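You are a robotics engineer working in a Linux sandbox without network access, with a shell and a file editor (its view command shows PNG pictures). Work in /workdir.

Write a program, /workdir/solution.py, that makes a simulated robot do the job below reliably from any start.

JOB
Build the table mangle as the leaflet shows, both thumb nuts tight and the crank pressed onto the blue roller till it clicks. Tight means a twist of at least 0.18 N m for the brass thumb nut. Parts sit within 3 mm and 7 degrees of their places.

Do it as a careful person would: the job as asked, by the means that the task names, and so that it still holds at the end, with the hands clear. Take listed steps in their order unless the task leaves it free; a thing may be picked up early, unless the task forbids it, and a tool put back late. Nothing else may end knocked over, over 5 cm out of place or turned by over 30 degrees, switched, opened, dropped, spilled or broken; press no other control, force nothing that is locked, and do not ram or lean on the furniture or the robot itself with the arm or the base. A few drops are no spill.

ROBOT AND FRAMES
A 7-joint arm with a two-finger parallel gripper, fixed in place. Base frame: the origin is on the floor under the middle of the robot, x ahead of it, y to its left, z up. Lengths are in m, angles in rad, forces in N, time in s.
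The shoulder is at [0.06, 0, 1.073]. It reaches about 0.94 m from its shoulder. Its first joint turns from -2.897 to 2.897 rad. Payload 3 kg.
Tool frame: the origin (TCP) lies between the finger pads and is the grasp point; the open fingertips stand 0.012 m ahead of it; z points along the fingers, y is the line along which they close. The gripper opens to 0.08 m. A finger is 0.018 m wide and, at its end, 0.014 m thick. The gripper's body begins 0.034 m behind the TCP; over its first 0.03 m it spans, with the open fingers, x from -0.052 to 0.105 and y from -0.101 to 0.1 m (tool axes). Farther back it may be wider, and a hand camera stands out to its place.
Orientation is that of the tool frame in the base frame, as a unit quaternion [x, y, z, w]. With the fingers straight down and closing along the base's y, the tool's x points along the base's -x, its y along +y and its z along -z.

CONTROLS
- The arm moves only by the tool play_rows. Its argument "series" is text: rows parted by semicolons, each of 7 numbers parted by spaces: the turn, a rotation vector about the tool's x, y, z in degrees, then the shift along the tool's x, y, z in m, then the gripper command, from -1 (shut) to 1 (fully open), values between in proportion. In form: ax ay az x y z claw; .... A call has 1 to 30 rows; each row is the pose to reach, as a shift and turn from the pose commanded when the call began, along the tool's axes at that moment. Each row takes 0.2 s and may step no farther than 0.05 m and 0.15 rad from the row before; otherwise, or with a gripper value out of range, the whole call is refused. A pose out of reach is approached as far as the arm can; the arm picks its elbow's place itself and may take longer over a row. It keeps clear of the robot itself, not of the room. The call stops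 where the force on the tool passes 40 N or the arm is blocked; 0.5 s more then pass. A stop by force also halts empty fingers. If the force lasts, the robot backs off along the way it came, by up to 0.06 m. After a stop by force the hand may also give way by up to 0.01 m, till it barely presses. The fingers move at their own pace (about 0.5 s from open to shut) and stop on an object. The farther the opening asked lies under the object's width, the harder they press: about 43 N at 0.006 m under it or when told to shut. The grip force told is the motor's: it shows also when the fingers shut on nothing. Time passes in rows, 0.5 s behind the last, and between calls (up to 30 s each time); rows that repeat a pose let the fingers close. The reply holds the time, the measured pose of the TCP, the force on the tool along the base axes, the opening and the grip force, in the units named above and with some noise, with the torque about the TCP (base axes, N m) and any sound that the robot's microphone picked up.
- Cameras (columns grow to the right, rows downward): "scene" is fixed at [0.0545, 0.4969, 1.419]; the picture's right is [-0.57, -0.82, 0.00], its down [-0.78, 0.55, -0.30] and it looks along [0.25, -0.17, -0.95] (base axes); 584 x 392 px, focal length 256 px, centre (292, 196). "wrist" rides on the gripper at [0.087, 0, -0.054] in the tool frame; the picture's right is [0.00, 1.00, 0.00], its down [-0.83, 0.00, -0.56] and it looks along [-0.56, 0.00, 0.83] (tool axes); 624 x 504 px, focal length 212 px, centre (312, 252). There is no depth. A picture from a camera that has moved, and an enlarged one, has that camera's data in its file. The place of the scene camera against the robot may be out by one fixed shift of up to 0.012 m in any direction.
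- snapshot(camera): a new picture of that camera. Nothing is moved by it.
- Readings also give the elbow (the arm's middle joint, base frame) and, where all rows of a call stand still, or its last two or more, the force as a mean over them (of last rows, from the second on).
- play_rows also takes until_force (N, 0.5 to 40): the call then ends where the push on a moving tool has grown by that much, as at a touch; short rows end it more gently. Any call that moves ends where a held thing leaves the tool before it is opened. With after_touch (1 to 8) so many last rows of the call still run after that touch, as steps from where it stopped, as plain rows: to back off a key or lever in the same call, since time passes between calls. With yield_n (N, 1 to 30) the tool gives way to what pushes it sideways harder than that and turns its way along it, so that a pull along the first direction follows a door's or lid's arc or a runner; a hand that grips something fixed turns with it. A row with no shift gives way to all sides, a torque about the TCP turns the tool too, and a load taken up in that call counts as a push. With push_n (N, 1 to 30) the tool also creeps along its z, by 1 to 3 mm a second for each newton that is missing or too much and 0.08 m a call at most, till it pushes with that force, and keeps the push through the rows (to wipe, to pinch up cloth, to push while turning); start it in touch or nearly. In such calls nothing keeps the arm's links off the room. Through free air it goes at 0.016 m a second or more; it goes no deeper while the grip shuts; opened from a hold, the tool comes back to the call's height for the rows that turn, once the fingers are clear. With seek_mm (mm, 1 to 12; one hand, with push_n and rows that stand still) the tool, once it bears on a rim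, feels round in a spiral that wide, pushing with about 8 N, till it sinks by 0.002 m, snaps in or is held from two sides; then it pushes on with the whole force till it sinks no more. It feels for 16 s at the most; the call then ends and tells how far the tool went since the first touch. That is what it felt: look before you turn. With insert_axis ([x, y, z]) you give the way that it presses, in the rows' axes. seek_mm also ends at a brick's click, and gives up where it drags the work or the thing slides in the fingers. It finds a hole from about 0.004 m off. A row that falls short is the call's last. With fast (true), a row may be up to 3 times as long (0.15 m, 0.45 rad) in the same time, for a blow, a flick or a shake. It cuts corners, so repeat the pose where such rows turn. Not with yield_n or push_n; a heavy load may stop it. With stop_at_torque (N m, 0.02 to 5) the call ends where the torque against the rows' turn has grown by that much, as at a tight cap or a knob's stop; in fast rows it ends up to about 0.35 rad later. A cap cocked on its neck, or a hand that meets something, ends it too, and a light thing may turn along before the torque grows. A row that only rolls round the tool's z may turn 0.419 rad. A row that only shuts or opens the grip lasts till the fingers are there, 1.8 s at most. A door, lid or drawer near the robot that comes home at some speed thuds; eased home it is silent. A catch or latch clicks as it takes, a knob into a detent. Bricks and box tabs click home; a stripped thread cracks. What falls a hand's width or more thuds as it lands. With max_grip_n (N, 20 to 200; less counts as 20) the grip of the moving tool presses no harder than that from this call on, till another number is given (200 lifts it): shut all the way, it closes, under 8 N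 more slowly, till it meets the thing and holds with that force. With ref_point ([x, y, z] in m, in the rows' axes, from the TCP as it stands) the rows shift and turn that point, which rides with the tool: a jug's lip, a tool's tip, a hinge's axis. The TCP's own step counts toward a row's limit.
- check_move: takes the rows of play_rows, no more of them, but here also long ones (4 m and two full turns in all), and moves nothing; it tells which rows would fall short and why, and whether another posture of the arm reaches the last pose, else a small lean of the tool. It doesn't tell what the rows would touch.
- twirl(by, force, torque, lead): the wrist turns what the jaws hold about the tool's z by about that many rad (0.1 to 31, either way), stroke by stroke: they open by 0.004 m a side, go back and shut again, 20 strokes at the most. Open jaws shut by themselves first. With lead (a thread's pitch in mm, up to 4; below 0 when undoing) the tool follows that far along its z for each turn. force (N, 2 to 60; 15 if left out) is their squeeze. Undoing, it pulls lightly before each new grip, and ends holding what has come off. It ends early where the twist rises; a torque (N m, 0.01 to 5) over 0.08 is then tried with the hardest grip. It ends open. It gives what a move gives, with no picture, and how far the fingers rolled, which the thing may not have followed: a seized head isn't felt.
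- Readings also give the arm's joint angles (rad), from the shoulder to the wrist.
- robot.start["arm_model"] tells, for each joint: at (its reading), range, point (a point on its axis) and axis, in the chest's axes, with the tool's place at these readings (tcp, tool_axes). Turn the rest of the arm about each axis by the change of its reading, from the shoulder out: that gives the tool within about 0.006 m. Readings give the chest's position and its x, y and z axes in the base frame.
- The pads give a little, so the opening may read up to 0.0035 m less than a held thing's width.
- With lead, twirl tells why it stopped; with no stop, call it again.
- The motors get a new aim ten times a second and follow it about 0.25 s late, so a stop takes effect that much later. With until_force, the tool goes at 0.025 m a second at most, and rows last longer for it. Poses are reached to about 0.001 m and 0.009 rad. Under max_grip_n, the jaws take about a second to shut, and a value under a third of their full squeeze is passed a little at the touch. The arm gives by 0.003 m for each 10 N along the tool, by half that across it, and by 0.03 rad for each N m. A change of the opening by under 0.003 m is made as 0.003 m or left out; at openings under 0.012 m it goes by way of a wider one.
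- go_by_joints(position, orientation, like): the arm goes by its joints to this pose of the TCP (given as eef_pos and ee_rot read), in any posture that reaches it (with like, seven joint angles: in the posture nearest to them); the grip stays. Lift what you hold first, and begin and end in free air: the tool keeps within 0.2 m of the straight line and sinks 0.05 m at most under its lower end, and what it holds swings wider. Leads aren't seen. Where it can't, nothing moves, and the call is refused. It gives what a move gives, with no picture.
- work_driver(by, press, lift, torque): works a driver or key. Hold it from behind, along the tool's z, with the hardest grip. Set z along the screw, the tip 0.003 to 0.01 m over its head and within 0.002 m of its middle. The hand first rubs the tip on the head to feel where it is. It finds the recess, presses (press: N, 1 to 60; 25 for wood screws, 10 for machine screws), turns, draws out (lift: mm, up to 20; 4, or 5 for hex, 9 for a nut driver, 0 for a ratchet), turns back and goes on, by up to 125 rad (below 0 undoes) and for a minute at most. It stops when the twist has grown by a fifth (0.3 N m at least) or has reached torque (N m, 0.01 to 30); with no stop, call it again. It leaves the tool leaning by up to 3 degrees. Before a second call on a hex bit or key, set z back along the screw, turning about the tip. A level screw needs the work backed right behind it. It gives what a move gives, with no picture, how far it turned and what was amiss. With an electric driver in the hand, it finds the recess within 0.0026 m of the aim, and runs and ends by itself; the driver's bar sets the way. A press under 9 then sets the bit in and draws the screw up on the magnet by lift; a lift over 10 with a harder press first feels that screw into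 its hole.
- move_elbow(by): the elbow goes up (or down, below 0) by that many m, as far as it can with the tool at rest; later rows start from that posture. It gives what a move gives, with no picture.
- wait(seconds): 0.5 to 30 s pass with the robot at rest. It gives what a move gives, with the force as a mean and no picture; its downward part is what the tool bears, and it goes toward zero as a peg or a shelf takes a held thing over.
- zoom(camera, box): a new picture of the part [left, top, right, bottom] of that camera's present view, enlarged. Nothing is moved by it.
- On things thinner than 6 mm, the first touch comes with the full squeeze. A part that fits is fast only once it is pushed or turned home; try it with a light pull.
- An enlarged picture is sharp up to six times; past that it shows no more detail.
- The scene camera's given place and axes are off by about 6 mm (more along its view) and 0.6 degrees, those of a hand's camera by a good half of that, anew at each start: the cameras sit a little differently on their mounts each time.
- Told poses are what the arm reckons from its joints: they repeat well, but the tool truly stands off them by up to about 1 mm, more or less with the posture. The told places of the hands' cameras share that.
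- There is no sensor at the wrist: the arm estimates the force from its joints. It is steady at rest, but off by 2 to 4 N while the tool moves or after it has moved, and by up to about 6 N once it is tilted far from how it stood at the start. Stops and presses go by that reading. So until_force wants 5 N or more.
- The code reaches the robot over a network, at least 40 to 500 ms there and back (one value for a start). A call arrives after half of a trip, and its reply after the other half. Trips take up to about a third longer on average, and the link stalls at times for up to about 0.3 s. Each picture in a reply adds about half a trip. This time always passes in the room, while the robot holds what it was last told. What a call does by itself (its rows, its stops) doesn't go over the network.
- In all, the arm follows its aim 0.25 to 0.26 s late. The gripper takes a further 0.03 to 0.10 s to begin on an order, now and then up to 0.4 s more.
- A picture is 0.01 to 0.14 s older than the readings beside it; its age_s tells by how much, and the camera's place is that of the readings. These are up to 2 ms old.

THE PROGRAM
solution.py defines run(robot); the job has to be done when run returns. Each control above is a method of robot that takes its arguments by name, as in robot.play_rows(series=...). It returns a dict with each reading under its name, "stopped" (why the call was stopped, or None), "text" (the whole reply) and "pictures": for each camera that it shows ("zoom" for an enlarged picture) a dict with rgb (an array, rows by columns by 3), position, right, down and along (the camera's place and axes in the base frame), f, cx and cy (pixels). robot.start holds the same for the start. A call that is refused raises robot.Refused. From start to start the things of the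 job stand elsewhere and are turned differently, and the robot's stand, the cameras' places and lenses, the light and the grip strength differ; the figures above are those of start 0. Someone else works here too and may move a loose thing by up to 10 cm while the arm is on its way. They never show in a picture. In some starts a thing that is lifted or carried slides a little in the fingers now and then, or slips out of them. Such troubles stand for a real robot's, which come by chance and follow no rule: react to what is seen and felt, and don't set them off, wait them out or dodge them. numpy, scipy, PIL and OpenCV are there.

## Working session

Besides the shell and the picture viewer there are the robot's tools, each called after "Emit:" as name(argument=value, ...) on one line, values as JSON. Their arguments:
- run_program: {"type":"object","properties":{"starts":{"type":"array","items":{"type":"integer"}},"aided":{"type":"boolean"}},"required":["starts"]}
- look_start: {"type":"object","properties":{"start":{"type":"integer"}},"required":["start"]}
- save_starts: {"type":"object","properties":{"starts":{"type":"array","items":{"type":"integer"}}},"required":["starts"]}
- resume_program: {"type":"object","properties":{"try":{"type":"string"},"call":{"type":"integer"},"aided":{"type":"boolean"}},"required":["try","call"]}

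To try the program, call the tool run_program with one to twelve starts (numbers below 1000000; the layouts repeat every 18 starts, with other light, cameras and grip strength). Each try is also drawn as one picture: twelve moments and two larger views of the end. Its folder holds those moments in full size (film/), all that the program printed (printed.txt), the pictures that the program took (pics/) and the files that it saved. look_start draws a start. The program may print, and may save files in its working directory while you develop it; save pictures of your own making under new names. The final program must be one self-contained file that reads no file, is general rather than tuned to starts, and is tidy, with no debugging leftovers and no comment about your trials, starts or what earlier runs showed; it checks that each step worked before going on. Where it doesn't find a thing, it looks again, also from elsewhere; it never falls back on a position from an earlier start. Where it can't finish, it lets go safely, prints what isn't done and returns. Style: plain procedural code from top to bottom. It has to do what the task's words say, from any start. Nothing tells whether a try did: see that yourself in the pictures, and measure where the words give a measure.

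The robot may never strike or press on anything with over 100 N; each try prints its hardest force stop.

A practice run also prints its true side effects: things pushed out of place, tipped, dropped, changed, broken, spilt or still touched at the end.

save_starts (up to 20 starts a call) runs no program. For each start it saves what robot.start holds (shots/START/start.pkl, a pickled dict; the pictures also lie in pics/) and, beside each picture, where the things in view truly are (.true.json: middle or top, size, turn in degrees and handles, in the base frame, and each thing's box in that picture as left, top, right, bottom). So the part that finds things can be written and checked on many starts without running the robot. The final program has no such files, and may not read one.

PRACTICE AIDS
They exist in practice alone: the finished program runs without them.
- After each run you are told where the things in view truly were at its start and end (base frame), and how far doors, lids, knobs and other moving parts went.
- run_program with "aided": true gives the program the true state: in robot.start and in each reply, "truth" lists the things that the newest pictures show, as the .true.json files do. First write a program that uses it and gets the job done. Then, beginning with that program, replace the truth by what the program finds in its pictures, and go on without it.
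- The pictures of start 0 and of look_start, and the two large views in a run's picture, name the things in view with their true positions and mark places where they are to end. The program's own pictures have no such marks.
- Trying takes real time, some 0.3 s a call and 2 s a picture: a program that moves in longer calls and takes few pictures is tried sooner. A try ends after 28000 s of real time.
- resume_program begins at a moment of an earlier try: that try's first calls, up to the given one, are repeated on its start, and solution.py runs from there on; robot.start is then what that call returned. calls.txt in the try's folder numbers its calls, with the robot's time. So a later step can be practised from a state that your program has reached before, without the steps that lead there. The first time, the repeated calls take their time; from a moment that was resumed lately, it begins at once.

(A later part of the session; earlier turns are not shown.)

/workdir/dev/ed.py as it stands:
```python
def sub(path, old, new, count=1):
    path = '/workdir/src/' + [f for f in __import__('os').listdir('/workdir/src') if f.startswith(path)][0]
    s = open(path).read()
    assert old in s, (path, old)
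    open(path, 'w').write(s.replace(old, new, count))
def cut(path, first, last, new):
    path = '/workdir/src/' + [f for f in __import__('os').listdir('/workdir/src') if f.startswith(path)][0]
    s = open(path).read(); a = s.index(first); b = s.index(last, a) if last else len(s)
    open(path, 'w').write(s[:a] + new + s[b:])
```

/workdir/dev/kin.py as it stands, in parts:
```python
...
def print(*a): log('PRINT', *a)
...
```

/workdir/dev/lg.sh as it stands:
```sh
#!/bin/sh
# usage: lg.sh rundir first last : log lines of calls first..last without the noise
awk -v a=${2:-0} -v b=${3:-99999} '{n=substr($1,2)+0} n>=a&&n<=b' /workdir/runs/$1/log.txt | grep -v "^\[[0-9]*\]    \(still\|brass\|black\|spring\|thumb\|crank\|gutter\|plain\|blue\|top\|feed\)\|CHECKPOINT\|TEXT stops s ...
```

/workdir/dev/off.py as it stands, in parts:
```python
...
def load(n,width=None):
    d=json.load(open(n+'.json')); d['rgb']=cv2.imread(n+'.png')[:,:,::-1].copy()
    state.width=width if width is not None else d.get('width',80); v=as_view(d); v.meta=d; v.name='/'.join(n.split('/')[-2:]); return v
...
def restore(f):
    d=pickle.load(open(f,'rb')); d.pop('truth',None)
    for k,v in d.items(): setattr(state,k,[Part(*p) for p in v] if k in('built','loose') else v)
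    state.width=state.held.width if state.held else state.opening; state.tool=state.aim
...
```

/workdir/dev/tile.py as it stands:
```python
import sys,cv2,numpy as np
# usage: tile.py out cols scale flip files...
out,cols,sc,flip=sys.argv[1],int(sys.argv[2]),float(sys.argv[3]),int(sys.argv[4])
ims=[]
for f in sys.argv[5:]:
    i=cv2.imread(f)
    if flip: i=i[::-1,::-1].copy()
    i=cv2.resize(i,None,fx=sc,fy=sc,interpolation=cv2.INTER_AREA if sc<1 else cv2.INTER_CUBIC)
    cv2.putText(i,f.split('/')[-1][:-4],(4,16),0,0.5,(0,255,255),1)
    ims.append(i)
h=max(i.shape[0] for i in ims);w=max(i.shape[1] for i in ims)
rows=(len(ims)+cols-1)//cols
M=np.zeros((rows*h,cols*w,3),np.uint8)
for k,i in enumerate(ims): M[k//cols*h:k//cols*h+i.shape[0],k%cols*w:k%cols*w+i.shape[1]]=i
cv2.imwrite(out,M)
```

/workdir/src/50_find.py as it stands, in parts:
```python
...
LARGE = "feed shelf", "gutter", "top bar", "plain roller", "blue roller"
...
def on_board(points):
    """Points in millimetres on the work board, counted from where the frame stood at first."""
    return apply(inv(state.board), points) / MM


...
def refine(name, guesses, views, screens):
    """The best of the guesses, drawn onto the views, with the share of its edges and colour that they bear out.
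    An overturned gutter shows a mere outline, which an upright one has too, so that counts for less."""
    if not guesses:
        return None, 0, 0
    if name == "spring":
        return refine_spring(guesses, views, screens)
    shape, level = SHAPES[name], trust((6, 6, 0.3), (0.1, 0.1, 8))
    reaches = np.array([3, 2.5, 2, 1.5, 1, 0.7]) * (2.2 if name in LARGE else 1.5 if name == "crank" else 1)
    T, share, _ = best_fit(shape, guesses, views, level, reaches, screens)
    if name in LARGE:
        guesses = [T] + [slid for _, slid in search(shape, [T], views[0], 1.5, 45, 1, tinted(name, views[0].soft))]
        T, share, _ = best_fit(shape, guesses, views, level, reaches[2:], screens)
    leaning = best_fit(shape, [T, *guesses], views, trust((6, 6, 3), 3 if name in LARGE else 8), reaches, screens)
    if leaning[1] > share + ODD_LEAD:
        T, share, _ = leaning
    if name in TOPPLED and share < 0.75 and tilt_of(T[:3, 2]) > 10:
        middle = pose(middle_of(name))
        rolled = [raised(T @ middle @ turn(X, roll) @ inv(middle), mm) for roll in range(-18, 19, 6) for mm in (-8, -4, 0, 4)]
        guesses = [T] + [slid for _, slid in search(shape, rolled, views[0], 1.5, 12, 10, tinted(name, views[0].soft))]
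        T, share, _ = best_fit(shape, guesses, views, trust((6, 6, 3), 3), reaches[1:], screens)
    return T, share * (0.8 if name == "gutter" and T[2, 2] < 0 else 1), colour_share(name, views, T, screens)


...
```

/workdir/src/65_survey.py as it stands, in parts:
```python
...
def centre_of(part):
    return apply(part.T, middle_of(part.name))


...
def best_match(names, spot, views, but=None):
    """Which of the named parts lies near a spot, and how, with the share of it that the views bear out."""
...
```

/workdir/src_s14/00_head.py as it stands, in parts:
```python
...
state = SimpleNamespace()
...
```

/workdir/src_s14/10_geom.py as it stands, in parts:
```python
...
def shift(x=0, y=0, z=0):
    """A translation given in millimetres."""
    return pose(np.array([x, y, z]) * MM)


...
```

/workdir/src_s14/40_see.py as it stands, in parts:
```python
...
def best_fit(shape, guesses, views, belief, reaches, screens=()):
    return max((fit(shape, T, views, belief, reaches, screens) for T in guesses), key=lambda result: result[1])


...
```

```bash
cd /workdir && sh dev/lg.sh 048_start128 186 195 190; ls runs/048_start128/close191* runs/048_start128/cp1[89]*; python dev/tile.py dev/t.png 3 1 0 runs/048_start128/close191_0.png runs/048_start128/s191.jpg runs/048_start128/s198.jpg runs/048_start128/s202.jpg runs/048_start128/s205.jpg runs/048_start128/s234.jpg
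```

```text
[186] elbow 0.207 [ 1.42 -0.24 -1.77  2.68  0.93  1.11 -2.62] [-0.3  0.   0.6 -0.1 -0.   0.2]
[186] DETOUR [ 1.42 -0.24 -1.77  2.68  0.93  1.11 -2.62] [ -11.75 -210.18  178.09] [ -70.87 -160.31  205.55] 24.386295089924516
[191] match gutter 0.67 [ -31. -210.    7.] lean 0 truth gutter T0 [-0.1 18.2 -1.3]
[195] match feed shelf 0.90 [-260. -223.   28.] lean 2 truth feed shelf T0 [-0.2 -0.2 -0.5]
[195] grip gutter [47  0 20] [0. 1. 0.] tilt 8 69.4
runs/048_start128/close191_0.json
runs/048_start128/close191_0.png
runs/048_start128/close191_1.json
runs/048_start128/close191_1.png
runs/048_start128/cp186.pkl
runs/048_start128/cp191.pkl
```

View /workdir/dev/t.png

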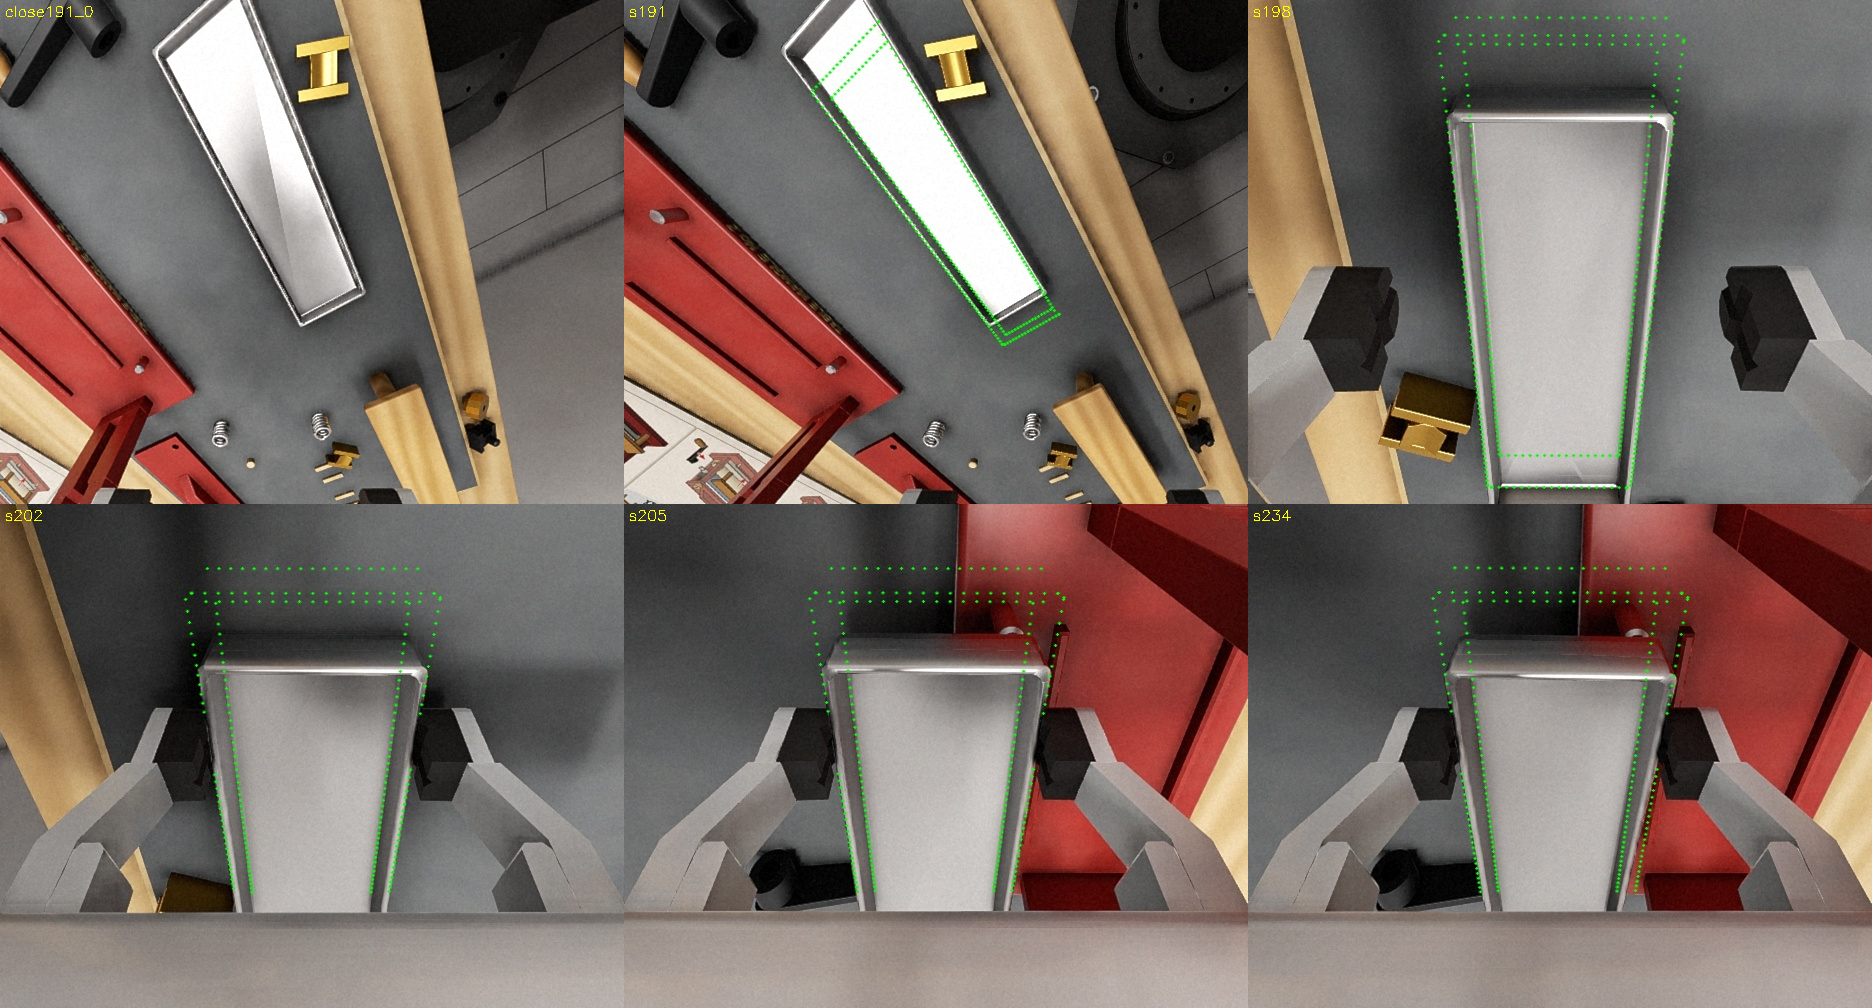

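```bash
cd /workdir && python - <<'E'
exec(open('dev/ed.py').read())
sub('50','''        T, share, _ = best_fit(shape, guesses, views, level, reaches[2:], screens)
    leaning''','''        lengthwise = [T @ shift(mm) for mm in range(-42, 43, 6) if share < 0.8]
        T, share, _ = best_fit(shape, guesses + lengthwise, views, level, reaches[2:], screens)
    leaning''')
E
cat > dev/gu3.py <<'E'
exec(open('/workdir/dev/off.py').read())
def log(*a): print(*a)
d='/workdir/runs/048_start128'; restore(d+'/cp191.pkl'); views=[load(f'{d}/close191_{i}',80) for i in (0,1)]
p=[p for p in state.loose if p.name=='gutter'][0]; print(on_board(centre_of(p)))
t=time.time(); m,s=best_match(['gutter'],centre_of(p),views,p); print(s,on_board(centre_of(m)),time.time()-t)
E
python dev/gu3.py; sh dev/lg.sh 048_start128 420 900 170 | grep -E "TROUBLE|SITS|DETOUR|WENT|SLID|END|TEXT"; sh dev/lg.sh 042_start132 0 900 170 | grep -nE "TROUBLE|DETOUR|WENT|SLID|END|TEXT|====="
```

```text
[ -79.45 -210.42   89.03]
   gutter False e0.67 c1.00 lean 0 True
0.6682150469155125 [ -31.49 -210.41    6.76] 1.1437652111053467
[426]    TEXT stopped in row 5: the held thing left the tool; the commanded pose is now the measured one
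[426] TROUBLE the brass bearing has slipped out of the fingers
[426] DETOUR [ 0.77  0.37 -0.01  2.53  0.78  0.18  1.57] [-255.86 -209.11   53.66] [-270.    -97.18  279.99] 30
[468] SITS brass bearing 0.84 [0.3 0.2 0.5] 0.4 truth [ 1.  -0.  -0.9] T0 frame [ 0.1  1.1 -0.5]
[500] SITS plain roller 0.94 [0.7 0.4 0.1] 0.2 truth [ 1. -0. -0.] T90 frame [0.6 0.8 0.3]
[504] SITS plain roller 0.93 [0.7 0.4 0.4] 0.3 truth [ 1. -0. -0.] T90 frame [0.5 0.9 0.3]
[533] SITS blue roller 0.92 [-0.7  0.6 -0.7] 0.1 truth [-0.7  0.  -0. ] T90 frame [0.  0.6 0.1]
[537] SITS blue roller 0.89 [-0.4  0.5 -0.8] 0.3 truth [-0.7  0.  -0. ] T90 frame [0.2 0.7 0.6]
[541] SITS blue roller 0.90 [-0.6  0.5 -0.8] 0.3 truth [-0.7  0.  -0. ] T90 frame [0.2 0.4 0.4]
[567] SITS black bearing 0.96 [ 0.6 -0.6 -0.3] 3.4 truth [ 1. -1. -0.] T4 frame [0.2 0.2 0.9]
[571] SITS blue roller 0.91 [ 0.2  0.5 -0.7] 0.3 truth [ 0.3 -0.  -0. ] T90 frame [0.  0.5 0.3]
[620] SITS black bearing 0.95 [-0.7  0.6 -0.6] 0.2 truth [0. 1. 0.] T0 frame [0.3 0.9 0.5]
[651] SITS spring 0.60 [-0.  -0.5 -0. ] 0.4 truth [ 1. -3. -0.] T5 frame [0.3 0.  1. ]
[682] SITS spring 0.76 [-0.1 -0.9 -0. ] 2.6 truth [ 0. -2.  0.] T3 frame [0.3 1.2 0.3]
[718] SITS top bar 0.86 [0.8 0.8 1.4] 0.4 truth [1. 1. 0.] T0 frame [ 0.1  1.  -0.5]
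[795] SITS thumb nut 0.97 [-0.2 -0.4  0.5] 0.2 truth [ 0.  0. -0.] T0 frame [0.4 0.5 0.2]
[857] SITS thumb nut 0.97 [-0.   0.1  1.3] 0.1 truth [-0. -0.  0.] T0 frame [ 0.3  0.6 -0.2]
5:[12] ===== 0 gutter
47:[86] ===== 1 brass bearing
63:[116] ===== 2 brass bearing
78:[147] ===== 3 plain roller
93:[181] ===== 4 blue roller
109:[215] ===== 5 black bearing
129:[262] ===== 6 black bearing
145:[296] ===== 7 spring
168:[349] ===== 8 spring
184:[381] ===== 9 top bar
190:[395]    TEXT stopped in row 1: the force on the tool passed its limit at 54 N (the readings are from after the stop); the commanded pose is now the measured one
203:[419] ===== 10 thumb nut
222:[465] ===== 11 thumb nut
252:[526] ===== 12 crank
275:[574] WENT IN crank 4 [ 0.  0. -1.] tool x [-0.9 -0.   0.4]
277:[576]    TEXT heard: snap
280:[584] ===== 13 feed shelf
283:[588] DETOUR [ 1.42  0.9   0.3   1.28 -0.27  1.01  1.23] [-384.97 -178.49  136.43] [-413.16 -258.47   43.8 ] 1.951068229182909
294:[599] TROUBLE the hand has no room to put the feed shelf in as it holds it
297:[602] TROUBLE the hand has no room to put the feed shelf in as it holds it
305:[614] DETOUR [ 1.21  0.24  0.07  2.37 -0.04  0.54  0.26] [ -68.09 -230.24  137.48] [  51.38 -271.51   51.76] 4.842361722714776
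328:[680] DETOUR [ 0.98  0.74  0.12  1.13 -0.08  1.28 -1.53] [-25.21  46.63 280.55] [-139.72   49.72  237.05] 30
333:[698] END [] cpu 244 t 1461.2
```

```bash
cd /workdir && python - <<'E'
exec(open('dev/ed.py').read())
sub('50','''        lengthwise = [T @ shift(mm) for mm in range(-42, 43, 6) if share < 0.8]
        T, share, _ = best_fit(shape, guesses + lengthwise, views, level, reaches[2:], screens)
''','''        T, share, _ = best_fit(shape, guesses, views, level, reaches[2:], screens)
    if name in LARGE and share < 0.8:
        T, share, _ = best_fit(shape, [T @ shift(mm) for mm in range(-42, 43, 6)], views, level, reaches[2:], screens)
''')
E
python dev/gu3.py; sh dev/lg.sh 042_start132 381 419 200; sed -n 392,398p runs/042_start132/replies.txt | cut -c1-420;  sh dev/lg.sh 042_start132 584 660 200; python dev/tile.py dev/t.png 3 1 0 $(ls runs/042_start132/s3[89]?.jpg | tail -6)
```

```text
[ -79.45 -210.42   89.03]
   gutter False e0.96 c1.00 lean 0 True
0.9636363636363636 [ -12.48 -210.4     6.83] 1.0193476676940918
[381] SITS spring 0.50 [-0.2 -0.8 -0. ] 1.8 truth [-0.3 -2.6 -0. ] T5 frame [-0.7 -0.  -0.4]
[381] ===== 9 top bar
[385] match top bar 0.93 [-265.   13.   13.] lean 0 truth top bar T0 [-0.2  0.1  0.2]
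[389] match feed shelf 0.90 [-346. -210.   27.] lean 0 truth feed shelf T0 [-0.2 -0.3 -1.2]
[389] grip top bar [ 0.  0. 22.] [0. 1. 0.] tilt 26 27.8
[392] hover fit 0.96 [-0.1 -0.  -0.2 -0.1  0.1  0. ]
[394] feel 30.0 left 0.6 F [-1.1 -0.9  0.6] None [-0.7  0.9  0.6  0.1  0.3  0.1]
[395]    TEXT stopped in row 1: the force on the tool passed its limit at 54 N (the readings are from after the stop); the commanded pose is now the measured one
[395] gripped w 14.0 of 13.8 F [-1.1 -0.1  0.8] [-0.3  0.9  0.1 -0.1 -0.3  0. ]
[396] swung 0.90/0.90 [-0.6  0.2 -0.2  0.1 -0.2 -0. ]
[396] in hand 0.90/0.91 w 14.0 [-0.6  0.2 -0.2  0.1 -0.2 -0. ] [-0.6  0.1  0.1  0.3 -0.2  0.1]
[397] seat room 11.9
[399] swung 0.89/0.70 [ 0.5  0.   0.3  0.   1.4 -0. ]
[399] in hand 0.89/0.91 w 14.0 [ 0.  0.  0.  0. -0.  0.] [-0.2  0.1  0.8  0.5  0.4  0.2]
[400] frame here 0.89 [-0.3 -0.2  0.2 -0.   0.  -0. ]
[408] feel 68.8 left 0.3 F [-1.9  0.3 -4. ] None [ 0.2 -0.3 -0.5  0.1  0.   0. ]
[409] frame here 0.00 [-0.3 -0.2  0.2 -0.   0.  -0. ]
[413] feel 37.7 left 2.1 F [-0.7  0.4  1.9] None [-0.1 -0.2  2.1  0.   0.1  0.1]
[413] feel 0.0 left 2.1 F [-0.7  0.4  1.9] None [-0.1 -0.2  2.1  0.   0.1  0.1]
[419] SITS top bar 0.83 [-0.9 -0.8  1. ] 1.0 truth [-0.7 -1.2  0.1] T0 frame [ 0.2  0.1 -0.3]
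[419] ===== 10 thumb nut
392 zoom {'camera': 'wrist', 'box': [74, 104, 535, 476]} 
393 play_rows {} t: 664.3 | eef_pos: [0.2397, 0.8001, 0.7819] | ee_rot: [0.372, 0.9, 0.087, -0.21] | ft_force: [-0.2, -0.4, 0.0] | ft_torque: [-0.02, 0.0, 0.05] | grip_width: 0.0277 | finger_force: 0.1 | joint angles: [1.325, 1.229, -0.068, 0.916, 0.627, 0.855, 1.709] | elbow: [0.145, 0.3139, 1.101] | joints allow a turn about the tool's z of: [0.349, -5.76] | chest position: [0.0001, -0.0001, 1.0731] | chest axes: [
394 play_rows {'until_force': 8} t: 666.5 | eef_pos: [0.2398, 0.8002, 0.7521] | ee_rot: [0.372, 0.9, 0.087, -0.21] | ft_force: [-1.1, -0.9, 0.6] | ft_torque: [0.13, 0.01, 0.05] | grip_width: 0.0277 | finger_force: 0.0 | joint angles: [1.318, 1.312, -0.059, 0.841, 0.621, 0.846, 1.709] | elbow: [0.146, 0.315, 1.074] | joints allow a turn about the tool's z of: [0.349, -5.76] | chest position: [0.0001, -0.0001, 1.0731] 
395 play_rows {} t: 667.3 | eef_pos: [0.2394, 0.8, 0.7516] | ee_rot: [0.373, 0.901, 0.085, -0.205] | ft_force: [-1.1, -0.1, 0.8] | mean force: [-2.13, -4.29, 9.27] | ft_torque: [0.03, -0.09, -0.01] | grip_width: 0.014 | finger_force: 38.4 | joint angles: [1.323, 1.314, -0.066, 0.836, 0.614, 0.85, 1.719] | elbow: [0.145, 0.3149, 1.0739] | joints allow a turn about the tool's z of: [0.349, -5.76] | chest position: [-0.
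396 zoom {'camera': 'wrist', 'box': [5, 18, 598, 496]} 
397 play_rows {} t: 669.8 | eef_pos: [0.2397, 0.7999, 0.79] | ee_rot: [0.373, 0.901, 0.084, -0.206] | ft_force: [1.0, 0.3, -6.9] | ft_torque: [0.23, 0.15, 0.14] | grip_width: 0.014 | finger_force: 38.8 | joint angles: [1.326, 1.211, -0.07, 0.927, 0.611, 0.864, 1.724] | elbow: [0.1439, 0.3141, 1.1069] | joints allow a turn about the tool's z of: [0.349, -5.76] | chest position: [0.0001, 0.0, 1.0731] | chest axes: [[1.
398 play_rows {} t: 673.7 | eef_pos: [0.3693, 0.5535, 0.9215] | ee_rot: [0.373, 0.9, 0.085, -0.209] | ft_force: [0.1, 1.2, -3.3] | ft_torque: [-0.02, 0.0, 0.13] | grip_width: 0.014 | finger_force: 39.1 | joint angles: [1.098, 0.422, -0.133, 1.923, 0.702, 0.84, 1.276] | elbow: [0.163, 0.1769, 1.328] | joints allow a turn about the tool's z of: [0.873, -5.934] | chest position: [0.0001, -0.0001, 1.0731] | chest axes: [
[584] SITS crank 0.53 [-0.6  0.  -0.1] 0.3 truth [ -0.9 -25.9 -28. ] T90 frame [-0.3  0.   0. ]
[584] ===== 13 feed shelf
[588] match feed shelf 0.80 [-346. -210.   27.] lean 0 truth feed shelf T0 [ 0.1 -0.2 -1.3]
[588] grip feed shelf [65. -0. 27.] [-0.98  0.21  0.  ] tilt 62 30
[588] DETOUR [ 1.42  0.9   0.3   1.28 -0.27  1.01  1.23] [-384.97 -178.49  136.43] [-413.16 -258.47   43.8 ] 1.951068229182909
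[592] hover fit 0.94 [-0.2 -0.3  0.1 -0.3 -0.  -0.2]
[594] feel 30.0 left 0.2 F [-1.5 -1.9 -3.5] None [-0.1 -0.1  0.4 -0.1 -0.2 -0.1]
[595] gripped w 14.8 of 16.0 F [-1.7 -1.6 -3.8] [-0.1 -0.2  0.2 -0.2 -0.1 -0.1]
[596] swung 0.92/0.92 [-0.3  0.2 -0.1  0.  -0.1  0.1]
[596] in hand 0.92/0.92 w 14.8 [-0.3  0.2 -0.1  0.  -0.1  0.1] [ 0.1 -0.3  2.2  0.3  2.3  0.5]
[597] seat room 11.9
[599] swung 0.11/0.13 [-0.8 -0.  -0.4 -0.  -1.5 -0. ]
[599] in hand 0.11/0.23 w 14.4 [ 0.  0.  0. -0. -0. -0.] [ 2.7 -0.1  1.7  0.9 -1.6 -0.2]
[599] in hand 0.11/0.40 w 14.4 [ 0.  0.  0. -0. -0. -0.] [21.5  0.  11.7  0.6 20.   0.2]
[599] seat room -1.0
[599] TROUBLE the hand has no room to put the feed shelf in as it holds it
[602] whole frame 0.72 [-0.1 -0.1  0.   0.  -0.  -0. ]
[602] seat room -1.0
[602] TROUBLE the hand has no room to put the feed shelf in as it holds it
[602] put down feed shelf [  50.41 -224.84   27.57] tilt 42 lean 1
[604] feel 20.0 left 13.4 F [ 1.9 -1.2 -1.6] STOP [ 0.5  1.4 13.4 -0.1  0.3  0.2]
[605] feel 13.4 left 9.7 F [ 3.1 -0.3  0.4] STOP [0.9 0.9 9.7 0.2 0.5 0.2]
[606] feel 9.7 left 3.6 F [ 2.6 -1.5  1.8] STOP [1.2 2.1 3.6 0.2 1.2 0.2]
[610] whole frame 0.78 [-0.2 -0.2  0.1  0.  -0.  -0.1]
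[614] match feed shelf 0.79 [ -14. -262.   11.] lean 83 truth feed shelf T84 [-0.3  0.7 -0.3]
[614] grip feed shelf [65. -0. 26.] [-1.  0.  0.] tilt -21 24
[614] DETOUR [ 1.21  0.24  0.07  2.37 -0.04  0.54  0.26] [ -68.09 -230.24  137.48] [  51.38 -271.51   51.76] 4.842361722714776
[617] hover fit 0.83 [ 0.8  1.3 -0.1  0.8 -0.5  0.3]
[619] feel 30.0 left -0.4 F [ 1.8 -1.  -0.5] None [-0.1  0.5 -0.2  0.1  0.   0.2]
[620] gripped w 15.2 of 16.0 F [ 1.5 -1.3 -0.4] [ 0.1  0.3 -0.3  0.1 -0.   0.2]
[621] swung 0.92/0.92 [-0.3 -0.2 -0.2  0.4  0.3  0.3]
[621] in hand 0.92/0.93 w 15.2 [-0.3 -0.2 -0.2  0.4  0.3  0.3] [-0.2 -0.1 -0.1  0.3  0.4  0.3]
[622] seat room 11.9
[625] swung 0.96/0.92 [-0.5 -0.  -0.6  0.1 -1.4 -0.1]
[625] in hand 0.96/0.95 w 15.2 [ 0.  -0.  -0.   0.1  0.  -0. ] [ 0.2  0.  -0.4  0.1 -0.3 -0. ]
[626] frame here 0.93 [-0.4 -0.2 -0.2  0.   0.1 -0.1]
[632] feel 48.0 left -0.5 F [-1.4 -2.4 -5.3] None [ 0.1  0.5  0.4 -0.2 -0.1  0.4]
[633] frame here 0.91 [-0.4 -0.  -0.1 -0.   0.1 -0.1]
[637] feel 30.1 left -0.0 F [-0.6 -1.2 -3.2] None [ 0.1  0.2 -0.  -0.  -0.1  0.3]
[644] SITS feed shelf 0.89 [-0.2 -0.9 -1.5] 0.9 truth [-0.7 -0.1  0. ] T0 frame [-0.6 -0.1  0.4]
[648] SITS blue roller 0.91 [-0.3  0.2 -1. ] 0.2 truth [-1.1  0.2 -0. ] T90 frame [-0.3 -0.8  0.2]
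[652] SITS gutter 0.86 [-0.3  0.7  0. ] 0.3 truth [-0.7  0.2  1. ] T0 frame [-0.4 -0.7  0.1]
[656] SITS brass bearing 0.81 [-0.9  0.3 -1. ] 0.7 truth [-1.1  0.2 -0.9] T0 frame [ 0.  -0.4  1. ]
[660] SITS brass bearing 0.93 [ 0.8  0.4 -0.3] 0.7 truth [ 0.4 -0.5 -0.9] T0 frame [-0.5 -0.9  0.1]
```

View /workdir/dev/t.png

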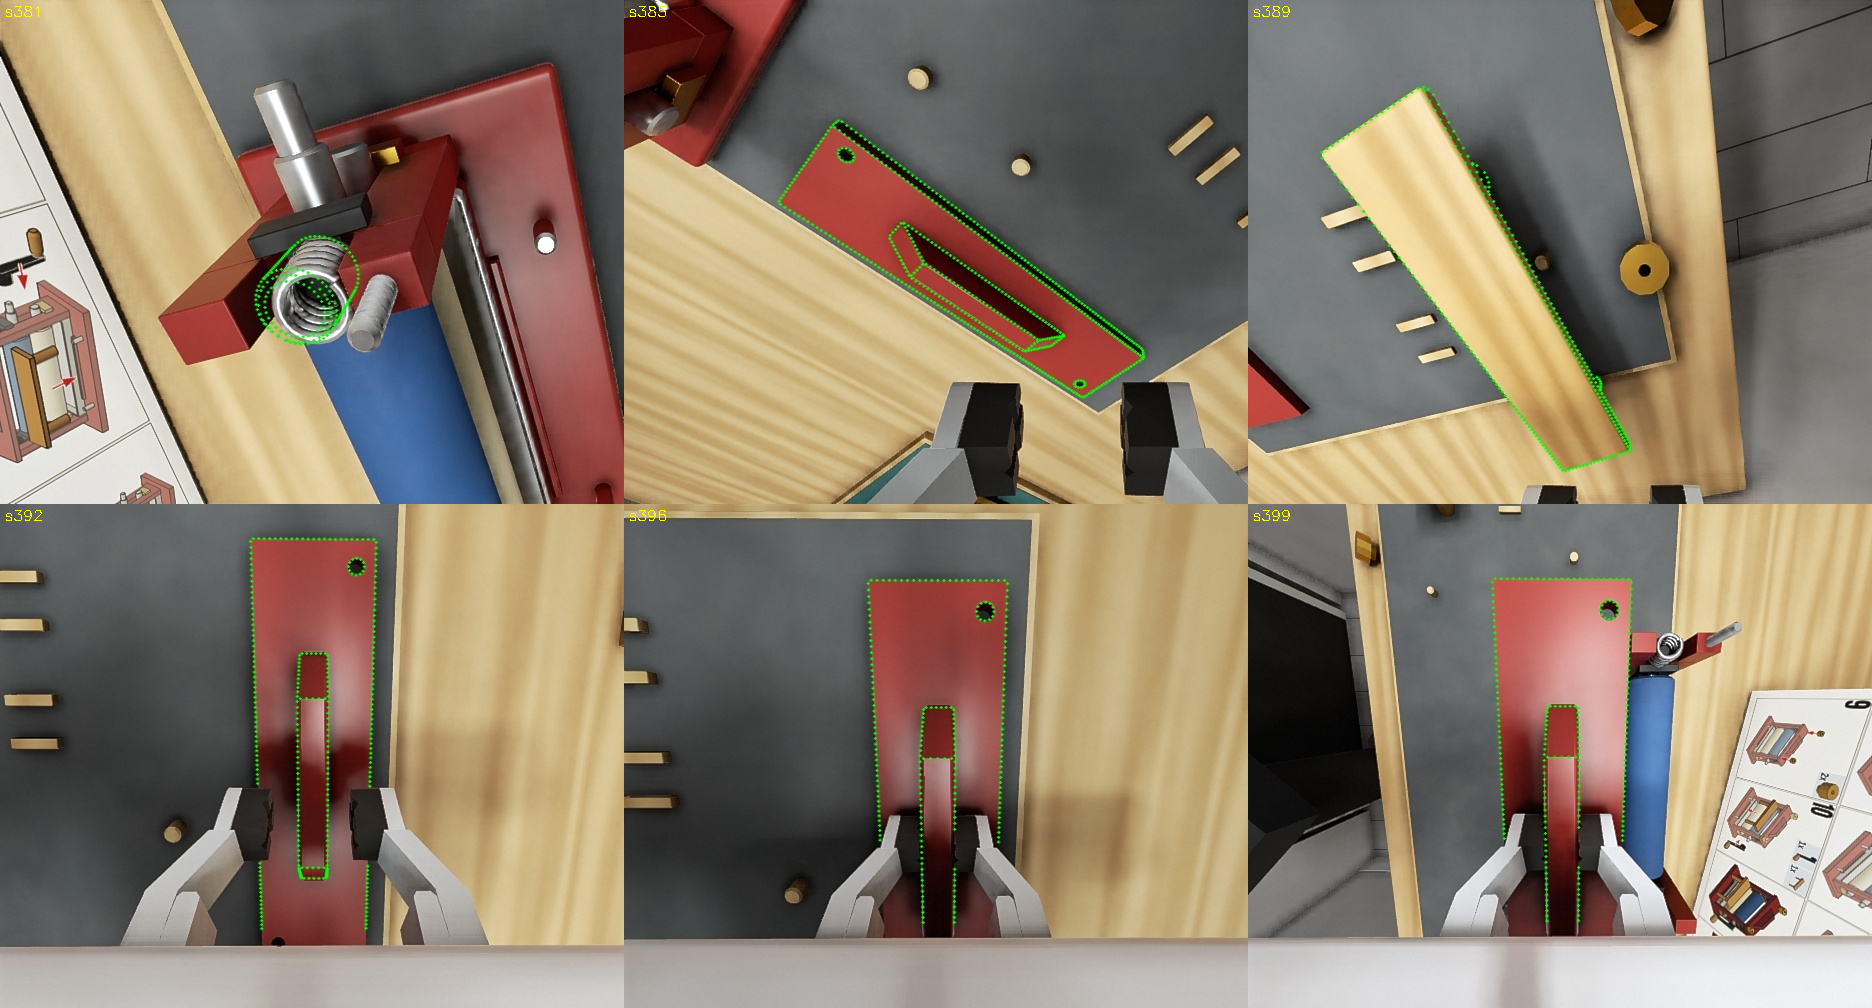

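```bash
cd /workdir && grep -H -A1 "passed its limit" runs/0[34]*/log.txt | cut -c6-170 | sed 's/(the readings.*//' ; cat src/30_move.py src/55_room.py
```

```text
033_start65/log.txt:[140]    TEXT stops so far: 1, the hardest at 40 N | stopped in row 8: the force on the tool passed its limit at 40 N 
033_start65/log.txt-[140] feel 30.0 left 2.6 F [-0.4 -1.2  1.4] stopped in row 8: the force on the tool  [ 0.5  0.6  2.6  0.  -0.2  0.2]

033_start65/log.txt:[152]    TEXT stops so far: 2, the hardest at 40 N | stopped in row 8: the force on the tool passed its limit at 40 N 
033_start65/log.txt-[152] feel 30.0 left 3.2 F [ 1.2 -0.9  2.8] stopped in row 8: the force on the tool  [ 0.4  0.4  3.2  0.2 -0.2  0.1]

033_start65/log.txt:[200]    TEXT stops so far: 3, the hardest at 40 N | stopped in row 8: the force on the tool passed its limit at 40 N 
033_start65/log.txt-[200] feel 30.0 left 3.7 F [ 0.  -0.5  1.9] stopped in row 8: the force on the tool  [ 0.2  0.1  3.7  0.1 -0.2 -0.1]

033_start65/log.txt:[224]    TEXT stops so far: 4, the hardest at 40 N | stopped in row 8: the force on the tool passed its limit at 40 N 
033_start65/log.txt-[224] feel 30.0 left 2.8 F [-0.7 -0.7  2.1] stopped in row 8: the force on the tool  [ 0.8  0.2  2.8 -0.1 -0.2 -0.1]

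036_start77/log.txt:[270]    TEXT stops so far: 1, the hardest at 40 N | stopped in row 1: the force on the tool passed its limit at 40 N 
036_start77/log.txt-[270] gripped w 11.8 of 9.0 F [ 1.4 -0.9  1. ] [ 0.9  1.3  0.6  0.6 -0.2 -0.1]

036_start83/log.txt:[516]    TEXT stops so far: 1, the hardest at 40 N | stopped in row 8: the force on the tool passed its limit at 40 N 
036_start83/log.txt-[516] feel 30.0 left 0.4 F [-3.8  2.5  0.4] stopped in row 8: the force on the tool  [-0.5 -0.3  0.4 -0.2 -0.2 -0.1]

038_start98/log.txt:[677]    TEXT stopped in row 2: the force on the tool passed its limit at 40 N 
038_start98/log.txt:[677] TROUBLE a move was cut short: stopped in row 2: the force on the tool passed its limit at 40 N 
038_start98/log.txt-[677] CHECKPOINT cpu 135

041_start115/log.txt:[88]    TEXT stopped in row 3: the force on the tool passed its limit at 40 N 
041_start115/log.txt-[88] feel 26.3 left 3.7 F [ 0.5 -0.5  0.4] stopped in row 3: the force on the tool  [ 0.1  0.6  3.7 -0.3  0.   0.1]

041_start115/log.txt:[146]    TEXT stopped in row 3: the force on the tool passed its limit at 40 N 
041_start115/log.txt-[146] feel 9.2 left 4.3 F [ 0.6 -1.4 -0.2] stopped in row 3: the force on the tool  [ 0.4  0.3  4.3  0.1  0.2 -0.2]

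041_start115/log.txt:[211]    TEXT stopped in row 3: the force on the tool passed its limit at 40 N 
041_start115/log.txt-[211] feel 8.3 left 3.3 F [ 1.6 -0.3 -0.5] stopped in row 3: the force on the tool  [-0.2  1.4  3.3  0.1 -0.2  0.1]

041_start115/log.txt:[262]    TEXT stopped in row 5: the force on the tool passed its limit at 40 N 
041_start115/log.txt-[262] feel 20.0 left 1.8 F [ 1.3 -1.4  0.9] stopped in row 5: the force on the tool  [-0.2  2.2  1.8 -0.  -0.2  0.4]

041_start115/log.txt:[352]    TEXT stopped in row 3: the force on the tool passed its limit at 40 N 
041_start115/log.txt-[352] feel 26.4 left 4.1 F [-0.4 -1.2 -1.8] stopped in row 3: the force on the tool  [-0.3  0.8  4.1 -0.1  0.1 -0.1]

041_start115/log.txt:[360]    TEXT stopped in row 2: the force on the tool passed its limit at 52 N 
041_start115/log.txt-[360] feel 7.0 left 4.2 F [ 1.7 -1.4  0.8] stopped in row 2: the force on the tool  [-0.7  0.4  4.2 -0.2  0.1 -0.1]

041_start115/log.txt:[375]    TEXT stopped in row 2: the force on the tool passed its limit at 40 N 
041_start115/log.txt-[375] feel 7.2 left 4.0 F [ 1.  -1.4 -2.2] stopped in row 2: the force on the tool  [-0.4 -0.8  4.  -0.4  0.3 -0.1]

041_start115/log.txt:[425]    TEXT stopped in row 2: the force on the tool passed its limit at 40 N 
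041_start115/log.txt-[425] feel 7.8 left 2.6 F [ 0.2 -0.3 -0.3] stopped in row 2: the force on the tool  [-0.7 -0.3  2.6 -0.3  0.3 -0.1]

042_start132/log.txt:[395]    TEXT stopped in row 1: the force on the tool passed its limit at 54 N 
042_start132/log.txt-[395] gripped w 14.0 of 13.8 F [-1.1 -0.1  0.8] [-0.3  0.9  0.1 -0.1 -0.3  0. ]

# ---------------------------------------------------------------- moving

FULL_OPENING = 80


def note(reply):
    """Keeps the readings of a reply."""
    state.reply = reply
    state.tool = pose(reply["eef_pos"], Rotation.from_quat(reply["ee_rot"]).as_matrix())
    state.joints = np.array(reply["joint angles"])
    state.width = reply["grip_width"] / MM
    state.force = np.array(reply["ft_force"])
    state.heard += reply["text"].partition("heard:")[2].partition("\n")[0]
    return reply


def line(A, B, step, degrees=7.5):
    """Poses from A (left out) to B, at most step millimetres and so many degrees apart."""
    mm, angle = distance(A, B)
    count = int(np.ceil(max(mm / step, angle / degrees) - 1e-3))
    return [nudge(A, gap(B, A) * k / count) for k in range(1, count + 1)]


def series(path):
    claw = np.clip(2 * state.opening / FULL_OPENING - 1, -1, 1)
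    rows = [inv(state.aim) @ T for T in path]
    return ";".join(" ".join("%.5f" % v for v in (*np.degrees(rotvec(T)), *T[:3, 3], claw)) for T in rows)


def check_hold(reply):
    if state.held and (state.width < min(3, state.held.width / 4) or "left the tool" in reply["text"]):
        state.slipped, state.held = Part(state.held.name, state.tool @ state.held.T), None
        raise Trouble("the %s has slipped out of the fingers" % state.slipped.name)


def play(path, **options):
    """Runs the tool through the poses and tells whether it got to the end."""
    for first in range(0, len(path), 22):
        part = path[first:first + 22]
        reply = note(state.robot.play_rows(series=series(part), **options))
        short = "out of reach" in reply["text"]
        state.aim = state.tool if reply["stopped"] or short or "push_n" in options else part[-1]
        check_hold(reply)
        if reply["stopped"] or short:
            return False
    return True


def move(*goals, step=45):
    """Goes through free air in straight lines."""
    path = []
    for goal in goals:
        path += line(path[-1] if path else state.aim, goal, step)
    follow(path)


def follow(path):
    if not play(path + path[-1:]):
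        raise Trouble("a move was cut short: %s" % (state.reply["stopped"] or "out of reach"))
    mm, degrees = distance(state.tool, state.aim)
    if mm > 2 or degrees > 0.8:
        state.aim = state.tool


def ease_to(goal):
    """Brings the tool's reading right to a place close by, making up for the arm's friction."""
    for _ in range(4):
        miss = (goal - state.tool)[:3, 3]
        if np.linalg.norm(miss) > 0.25 * MM:
            move(pose(miss) @ state.aim)


def set_opening(mm, **options):
    state.opening = mm
    play([state.aim], **options)


def at_height(T, z):
    return pose([T[0, 3], T[1, 3], z], T[:3, :3])


def crossings(start, goal):
    """The two straight ways between two poses, turning about the vertical one way and the other; the shorter first."""
    spin = (heading(goal[:, 1]) - heading(start[:, 1]) + 180) % 360 - 180
    for spin in spin, spin - np.copysign(360, spin):
        unspun = goal @ pose(R=goal[:3, :3].T) @ turn(Z, -spin) @ pose(R=goal[:3, :3])
        mm, degrees = distance(start, unspun)
        count = int(np.ceil(max(mm / 45, np.hypot(spin, degrees) / 7.8, 1)))
        steps = [(nudge(start, gap(unspun, start) * t), t * spin) for t in np.arange(1, count + 1) / count]
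        yield [nudge(T, np.r_[0, 0, 0, 0, 0, np.radians(angle)]) for T, angle in steps]


def wrenched():
    """Whether the hand is turned out of its pose, as by a long part that has caught with its end."""
    return distance(state.tool, state.aim)[1] > 1.4


def creep(goal, way, force, stride):
    """Goes slowly along a way to a pose till the push grows by so much, making up for the arm's own errors
    after each stride. Gives the millimetres that were left."""
    total = (goal - state.aim)[:3, 3] @ way / MM
    stops = [total, *np.linspace(total - min(5, total), 0, 1 + int(np.ceil((total - 5) / stride)))]
    if stride > total:
        stops = [total, 0]
    bias = np.zeros(3)
    for first, last in zip(stops, stops[1:]):
        start, end = (pose(-way * back * MM) @ goal for back in (first, last))
        if not play(line(pose(bias) @ start, pose(bias) @ end, 4), until_force=force):
            state.aim = pose(bias + way * ((state.tool - start)[:3, 3] @ way)) @ start
            break
        if wrenched():
            break
        miss = (end - state.tool)[:3, 3]
        bias = np.clip(bias + 0.6 * (miss - way * (miss @ way)), -2 * MM, 2 * MM)
    left = (goal - state.tool)[:3, 3] @ way / MM
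    log('feel %.1f left %.1f F' % (total, left), state.force.round(1), state.reply['stopped'] and state.reply['stopped'][:40], g6(inv(state.frame) @ state.tool, inv(state.frame) @ goal))  # dev
    return left


def feel(goal, way, force, stride=12):
    """Creeps to a pose. The force reading wavers, so a stop on the way counts only where it comes again."""
    left = np.inf
    for _ in range(3):
        before, left = left, creep(goal, way, force, stride)
        if left < 2 or before - left < 1.5 or wrenched():
            break
    return left

# ---------------------------------------------------------------- room for the hand, and ways through it

AMPLE = 30


def clearance(shape, T, other, place):
    """Millimetres between two shapes (a little less near corners), up to AMPLE; below zero they overlap."""
    least = AMPLE
    to_other = inv(place) @ T
    for moved, fixed, between in (shape, other, to_other), (other, shape, inv(to_other)):
        low, high = fixed["span"] + [[-AMPLE * MM], [AMPLE * MM]]
        corners = apply(between, moved["box"])
        if (corners.min(0) > high).any() or (corners.max(0) < low).any():
            return AMPLE
        points = apply(between, moved["skin"])
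        points = points[((points > low) & (points < high)).all(1)]
        if len(points):
            least = min(least, -depth_in(fixed, points).max() / MM)
    return least


def ground():
    """The board, the table, the walls at its ends and what stands behind the board."""
    return [(shape, state.board) for shape in (BOARD, TABLE, BASKETS, *WALLS)] + state.leaflet


def placed(parts):
    return [(SHAPES[part.name], part.T) for part in parts]


def standing(but=None):
    """The parts, the frame and the board's holders, as (shape, pose)."""
    return placed(part for part in state.built + state.loose if part is not but) + [
        (FRAME, state.frame), (HOLDERS, state.board)]


def least_room(shape, T, things):
    return min([AMPLE] + [clearance(shape, T, *thing) for thing in things])


def hand_room(tool, opening, but=None):
    """The hand's least clearance. The fingers may come close to the ground and to the part named,
    and their own clearance counts double, as their place is well known."""
    return min(least_room(PALM, tool, ground() + standing()),
               2 * least_room(hand_shapes(round(opening))[1], tool, standing(but)))


def room_above(tool):
    """The palm's least clearance on its way down to a pose from high above."""
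    return min(least_room(PALM, raised(tool, mm), ground() + standing()) for mm in range(25, 150, 25))


def free_room(tool):
    """The least clearance of the hand and of what it holds."""
    things = ground() + standing()
    moving = [(PALM, tool), (hand_shapes(round(max(state.width, state.opening)))[1], tool)]
    if state.held:
        moving.append((SHAPES[state.held.name], tool @ state.held.T))
    return min(least_room(shape, T, things) for shape, T in moving)


def in_reach(*tools):
    return reach_margins(tools)[1].min() > 0.08


def arm_follows(path):
    return follows(path, state.joints, min(0.04, joint_margin(state.joints) - 0.02))


def raise_elbow():
    """The elbow drifts aside as the arm goes to and fro; this brings it up again."""
    upright, margin = elbow_up(state.tool)
    sunk = np.diff(arm_chain([state.joints, upright[0]])[2][:, 3, 2])[0]
    if sunk > 0.012 and margin[0] > 0.1 and abs(state.joints[4]) < 1.5:
        note(state.robot.move_elbow(by=float(sunk)))
        log('elbow %.3f' % sunk, state.joints, g6(state.tool, state.aim))  # dev


def glide(goal):
    """Goes straight to a pose, well above everything."""
    for path in crossings(state.aim, goal):
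        if arm_follows(path):
            return follow(path)
    raise Trouble("the arm cannot get to a pose")


def keeps_clear(start, path, room):
    return all(free_room(T) >= room for A, B in zip([start] + path, path) for T in line(A, B, 20, 8))


def way_to(goal, then=()):
    """The lowest way to a pose that keeps clear of everything: up, across and down, or straight where it is near.
    It has to leave the arm in a posture in which it can then go on through some further poses."""
    onward = [T for A, B in zip([goal, *then], then) for T in line(A, B, 15)]
    at_start, at_goal, aloft = (min(18, min(map(free_room, poses)) - 1.5)
                                for poses in ([state.aim], [goal], [raised(state.aim, 300), raised(goal, 300)]))
    mm, degrees = distance(state.aim, goal)
    straight = line(state.aim, goal, 15)
    if mm < 90 and degrees < 20 and arm_follows(straight + onward):
        if keeps_clear(state.aim, straight, min(at_start, at_goal)):
            return straight
    lowest = max(state.aim[2, 3], goal[2, 3])
    for z in lowest, *np.arange(lowest + 0.02, max(lowest + 0.07, state.board[2, 3] + 0.36), 0.02):
        start, end = at_height(state.aim, z), at_height(goal, z)
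        up, down = line(state.aim, start, 30), line(end, goal, 25)
        for across in crossings(start, end):
            if arm_follows(up + across + down + onward):
                if not keeps_clear(start, across, aloft):
                    break
                free = keeps_clear(state.aim, up, min(at_start, 1.5)) and keeps_clear(end, down, min(at_goal, 4))
                return up + across + down if free else None
    return None


def easy_poses(near):
    """Upright poses of the tool, in the direction of a pose from the shoulder, at which the arm has much play."""
    out = pose(state.shoulder) @ turn(Z, heading(near[:3, 3] - state.shoulder))
    return [at_height(out @ shift(mm), state.board[2, 3] + height * MM) @ pointing_down(yaw)
            for height, mm in ((130, 450), (220, 500), (290, 440)) for yaw in (180, 90, -90)]


def stepping_stones(goal):
    """The easy poses from which the arm gets to a pose."""
    stones = easy_poses(goal)
    for easy, joints in zip(stones, elbow_up(stones)[0]):
        end = at_height(goal, max(easy[2, 3], goal[2, 3]))
        room = min(18, least_room(PALM, end, ground()) - 1.5)
        if any(follows(across + line(end, goal, 25), joints, 0.1)
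               and all(least_room(PALM, T, ground()) > room for T in across) for across in crossings(easy, end)):
            yield easy


def approachable(tool):
    """Whether the hand can come down to a pose; where it leans far, the arm may have no way into that posture."""
    return room_above(tool) > 6 and (tilt_of(-tool[:3, 2]) < 20 or next(stepping_stones(tool), None) is not None)


def swing_over(goal):
    """Goes by the joints to a pose over the goal, in the posture that suits it best; tells whether there was room."""
    least = min(25, free_room(state.aim) - 1.5)
    for height, roll in product((290, 230, 170, 110), (0, -2, 2)):
        over = at_height(goal, max(goal[2, 3], state.board[2, 3] + height * MM))
        (joints,), (margin,) = elbow_up(goal, roll)
        joints, on_the_way = track(line(goal, over, 25), joints)
        swing = arm_chain(np.linspace(state.joints, joints, 30))[0]
        if min(margin, on_the_way) > 0.06 and all(free_room(T) > least for T in swing[1:]):
            reply = note(state.robot.go_by_joints(position=over[:3, 3].tolist(), like=joints.tolist(),
                                                  orientation=Rotation.from_matrix(over[:3, :3]).as_quat().tolist()))
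            log('SWING', joints, state.joints, g6(state.tool, over))  # dev
            state.aim = state.tool
            check_hold(reply)
            return True
    return False


def way_out():
    """A short way out of a corner: to where the joints have more play and the hand more room and height."""
    upright = Rotation.align_vectors([-Z], [state.aim[:3, 2]])[0].as_rotvec()
    room, best, most = min(8, free_room(state.aim) - 1.5), [], -np.inf
    for x, y, z, share, yaw in product((-35, 0, 35), (-35, 0, 35), (0, 15, 40), (0, 0.4), (-0.45, 0, 0.45)):
        path = line(state.aim, nudge(state.aim, np.r_[x * MM, y * MM, z * MM, share * upright + yaw * Z]), 15)
        joints, least = track(path, state.joints)
        if path and least > min(0.03, joint_margin(state.joints) - 0.02):
            gain = 100 * min(joint_margin(joints), 0.4) + min(free_room(path[-1]), 25) + z / 5
            if gain > most and keeps_clear(state.aim, path, room):
                best, most = path, gain
    log('WAY OUT', len(best), most)  # dev
    return best


def travel(goal, then=()):
    """Goes to a pose; where the arm cannot get there at once, by way of an easier one or by its joints."""
    tried = []
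    for attempt in range(8):
        if free_room(state.aim) > 6:
            raise_elbow()
        if (way := way_to(goal, then)) is not None:
            return follow(way)
        tried.append(state.aim)
        log('DETOUR', state.joints, on_board(state.aim[:3, 3]), on_board(goal[:3, 3]), free_room(goal)); checkpoint()  # dev
        if attempt % 2 == 0 or not swing_over(goal):
            stones = chain(stepping_stones(goal), easy_poses(state.aim))
            ways = (way_to(easy) for easy in stones
                    if free_room(easy) > 18 and all(max(distance(easy, T)) > 5 for T in tried))
            follow(next((way for way in ways if way), None) or way_out())
    raise Trouble("no clear way was found")


def carry_to(goal, then):
    """Carries the held part low over the board till it is in front of its place, and lifts it only there."""
    front = pose(state.frame[:3, 1] * (-130 * MM - apply(inv(state.frame), goal[:3, 3])[1])) @ goal
    low = at_height(front, state.aim[2, 3] + 10 * MM)
    if goal[2, 3] > low[2, 3] + 60 * MM and distance(low, state.aim)[0] > 80 and free_room(low) > 20:
        follow(way_to(low, [front, goal, *then]) or [])
    travel(goal, then)


def draw_back():
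    """Leaves a tight place by the way that the hand came in."""
    if state.way_back is not None:
        (way, start), state.way_back = state.way_back, None
        move(pose(way * max(0, (start - state.aim)[:3, 3] @ way)) @ state.aim, step=10)


def back_out(mm):
    """Draws the open hand back along its fingers."""
    state.way_back = -state.aim[:3, 2], state.aim @ shift(z=-mm)
    draw_back()
```

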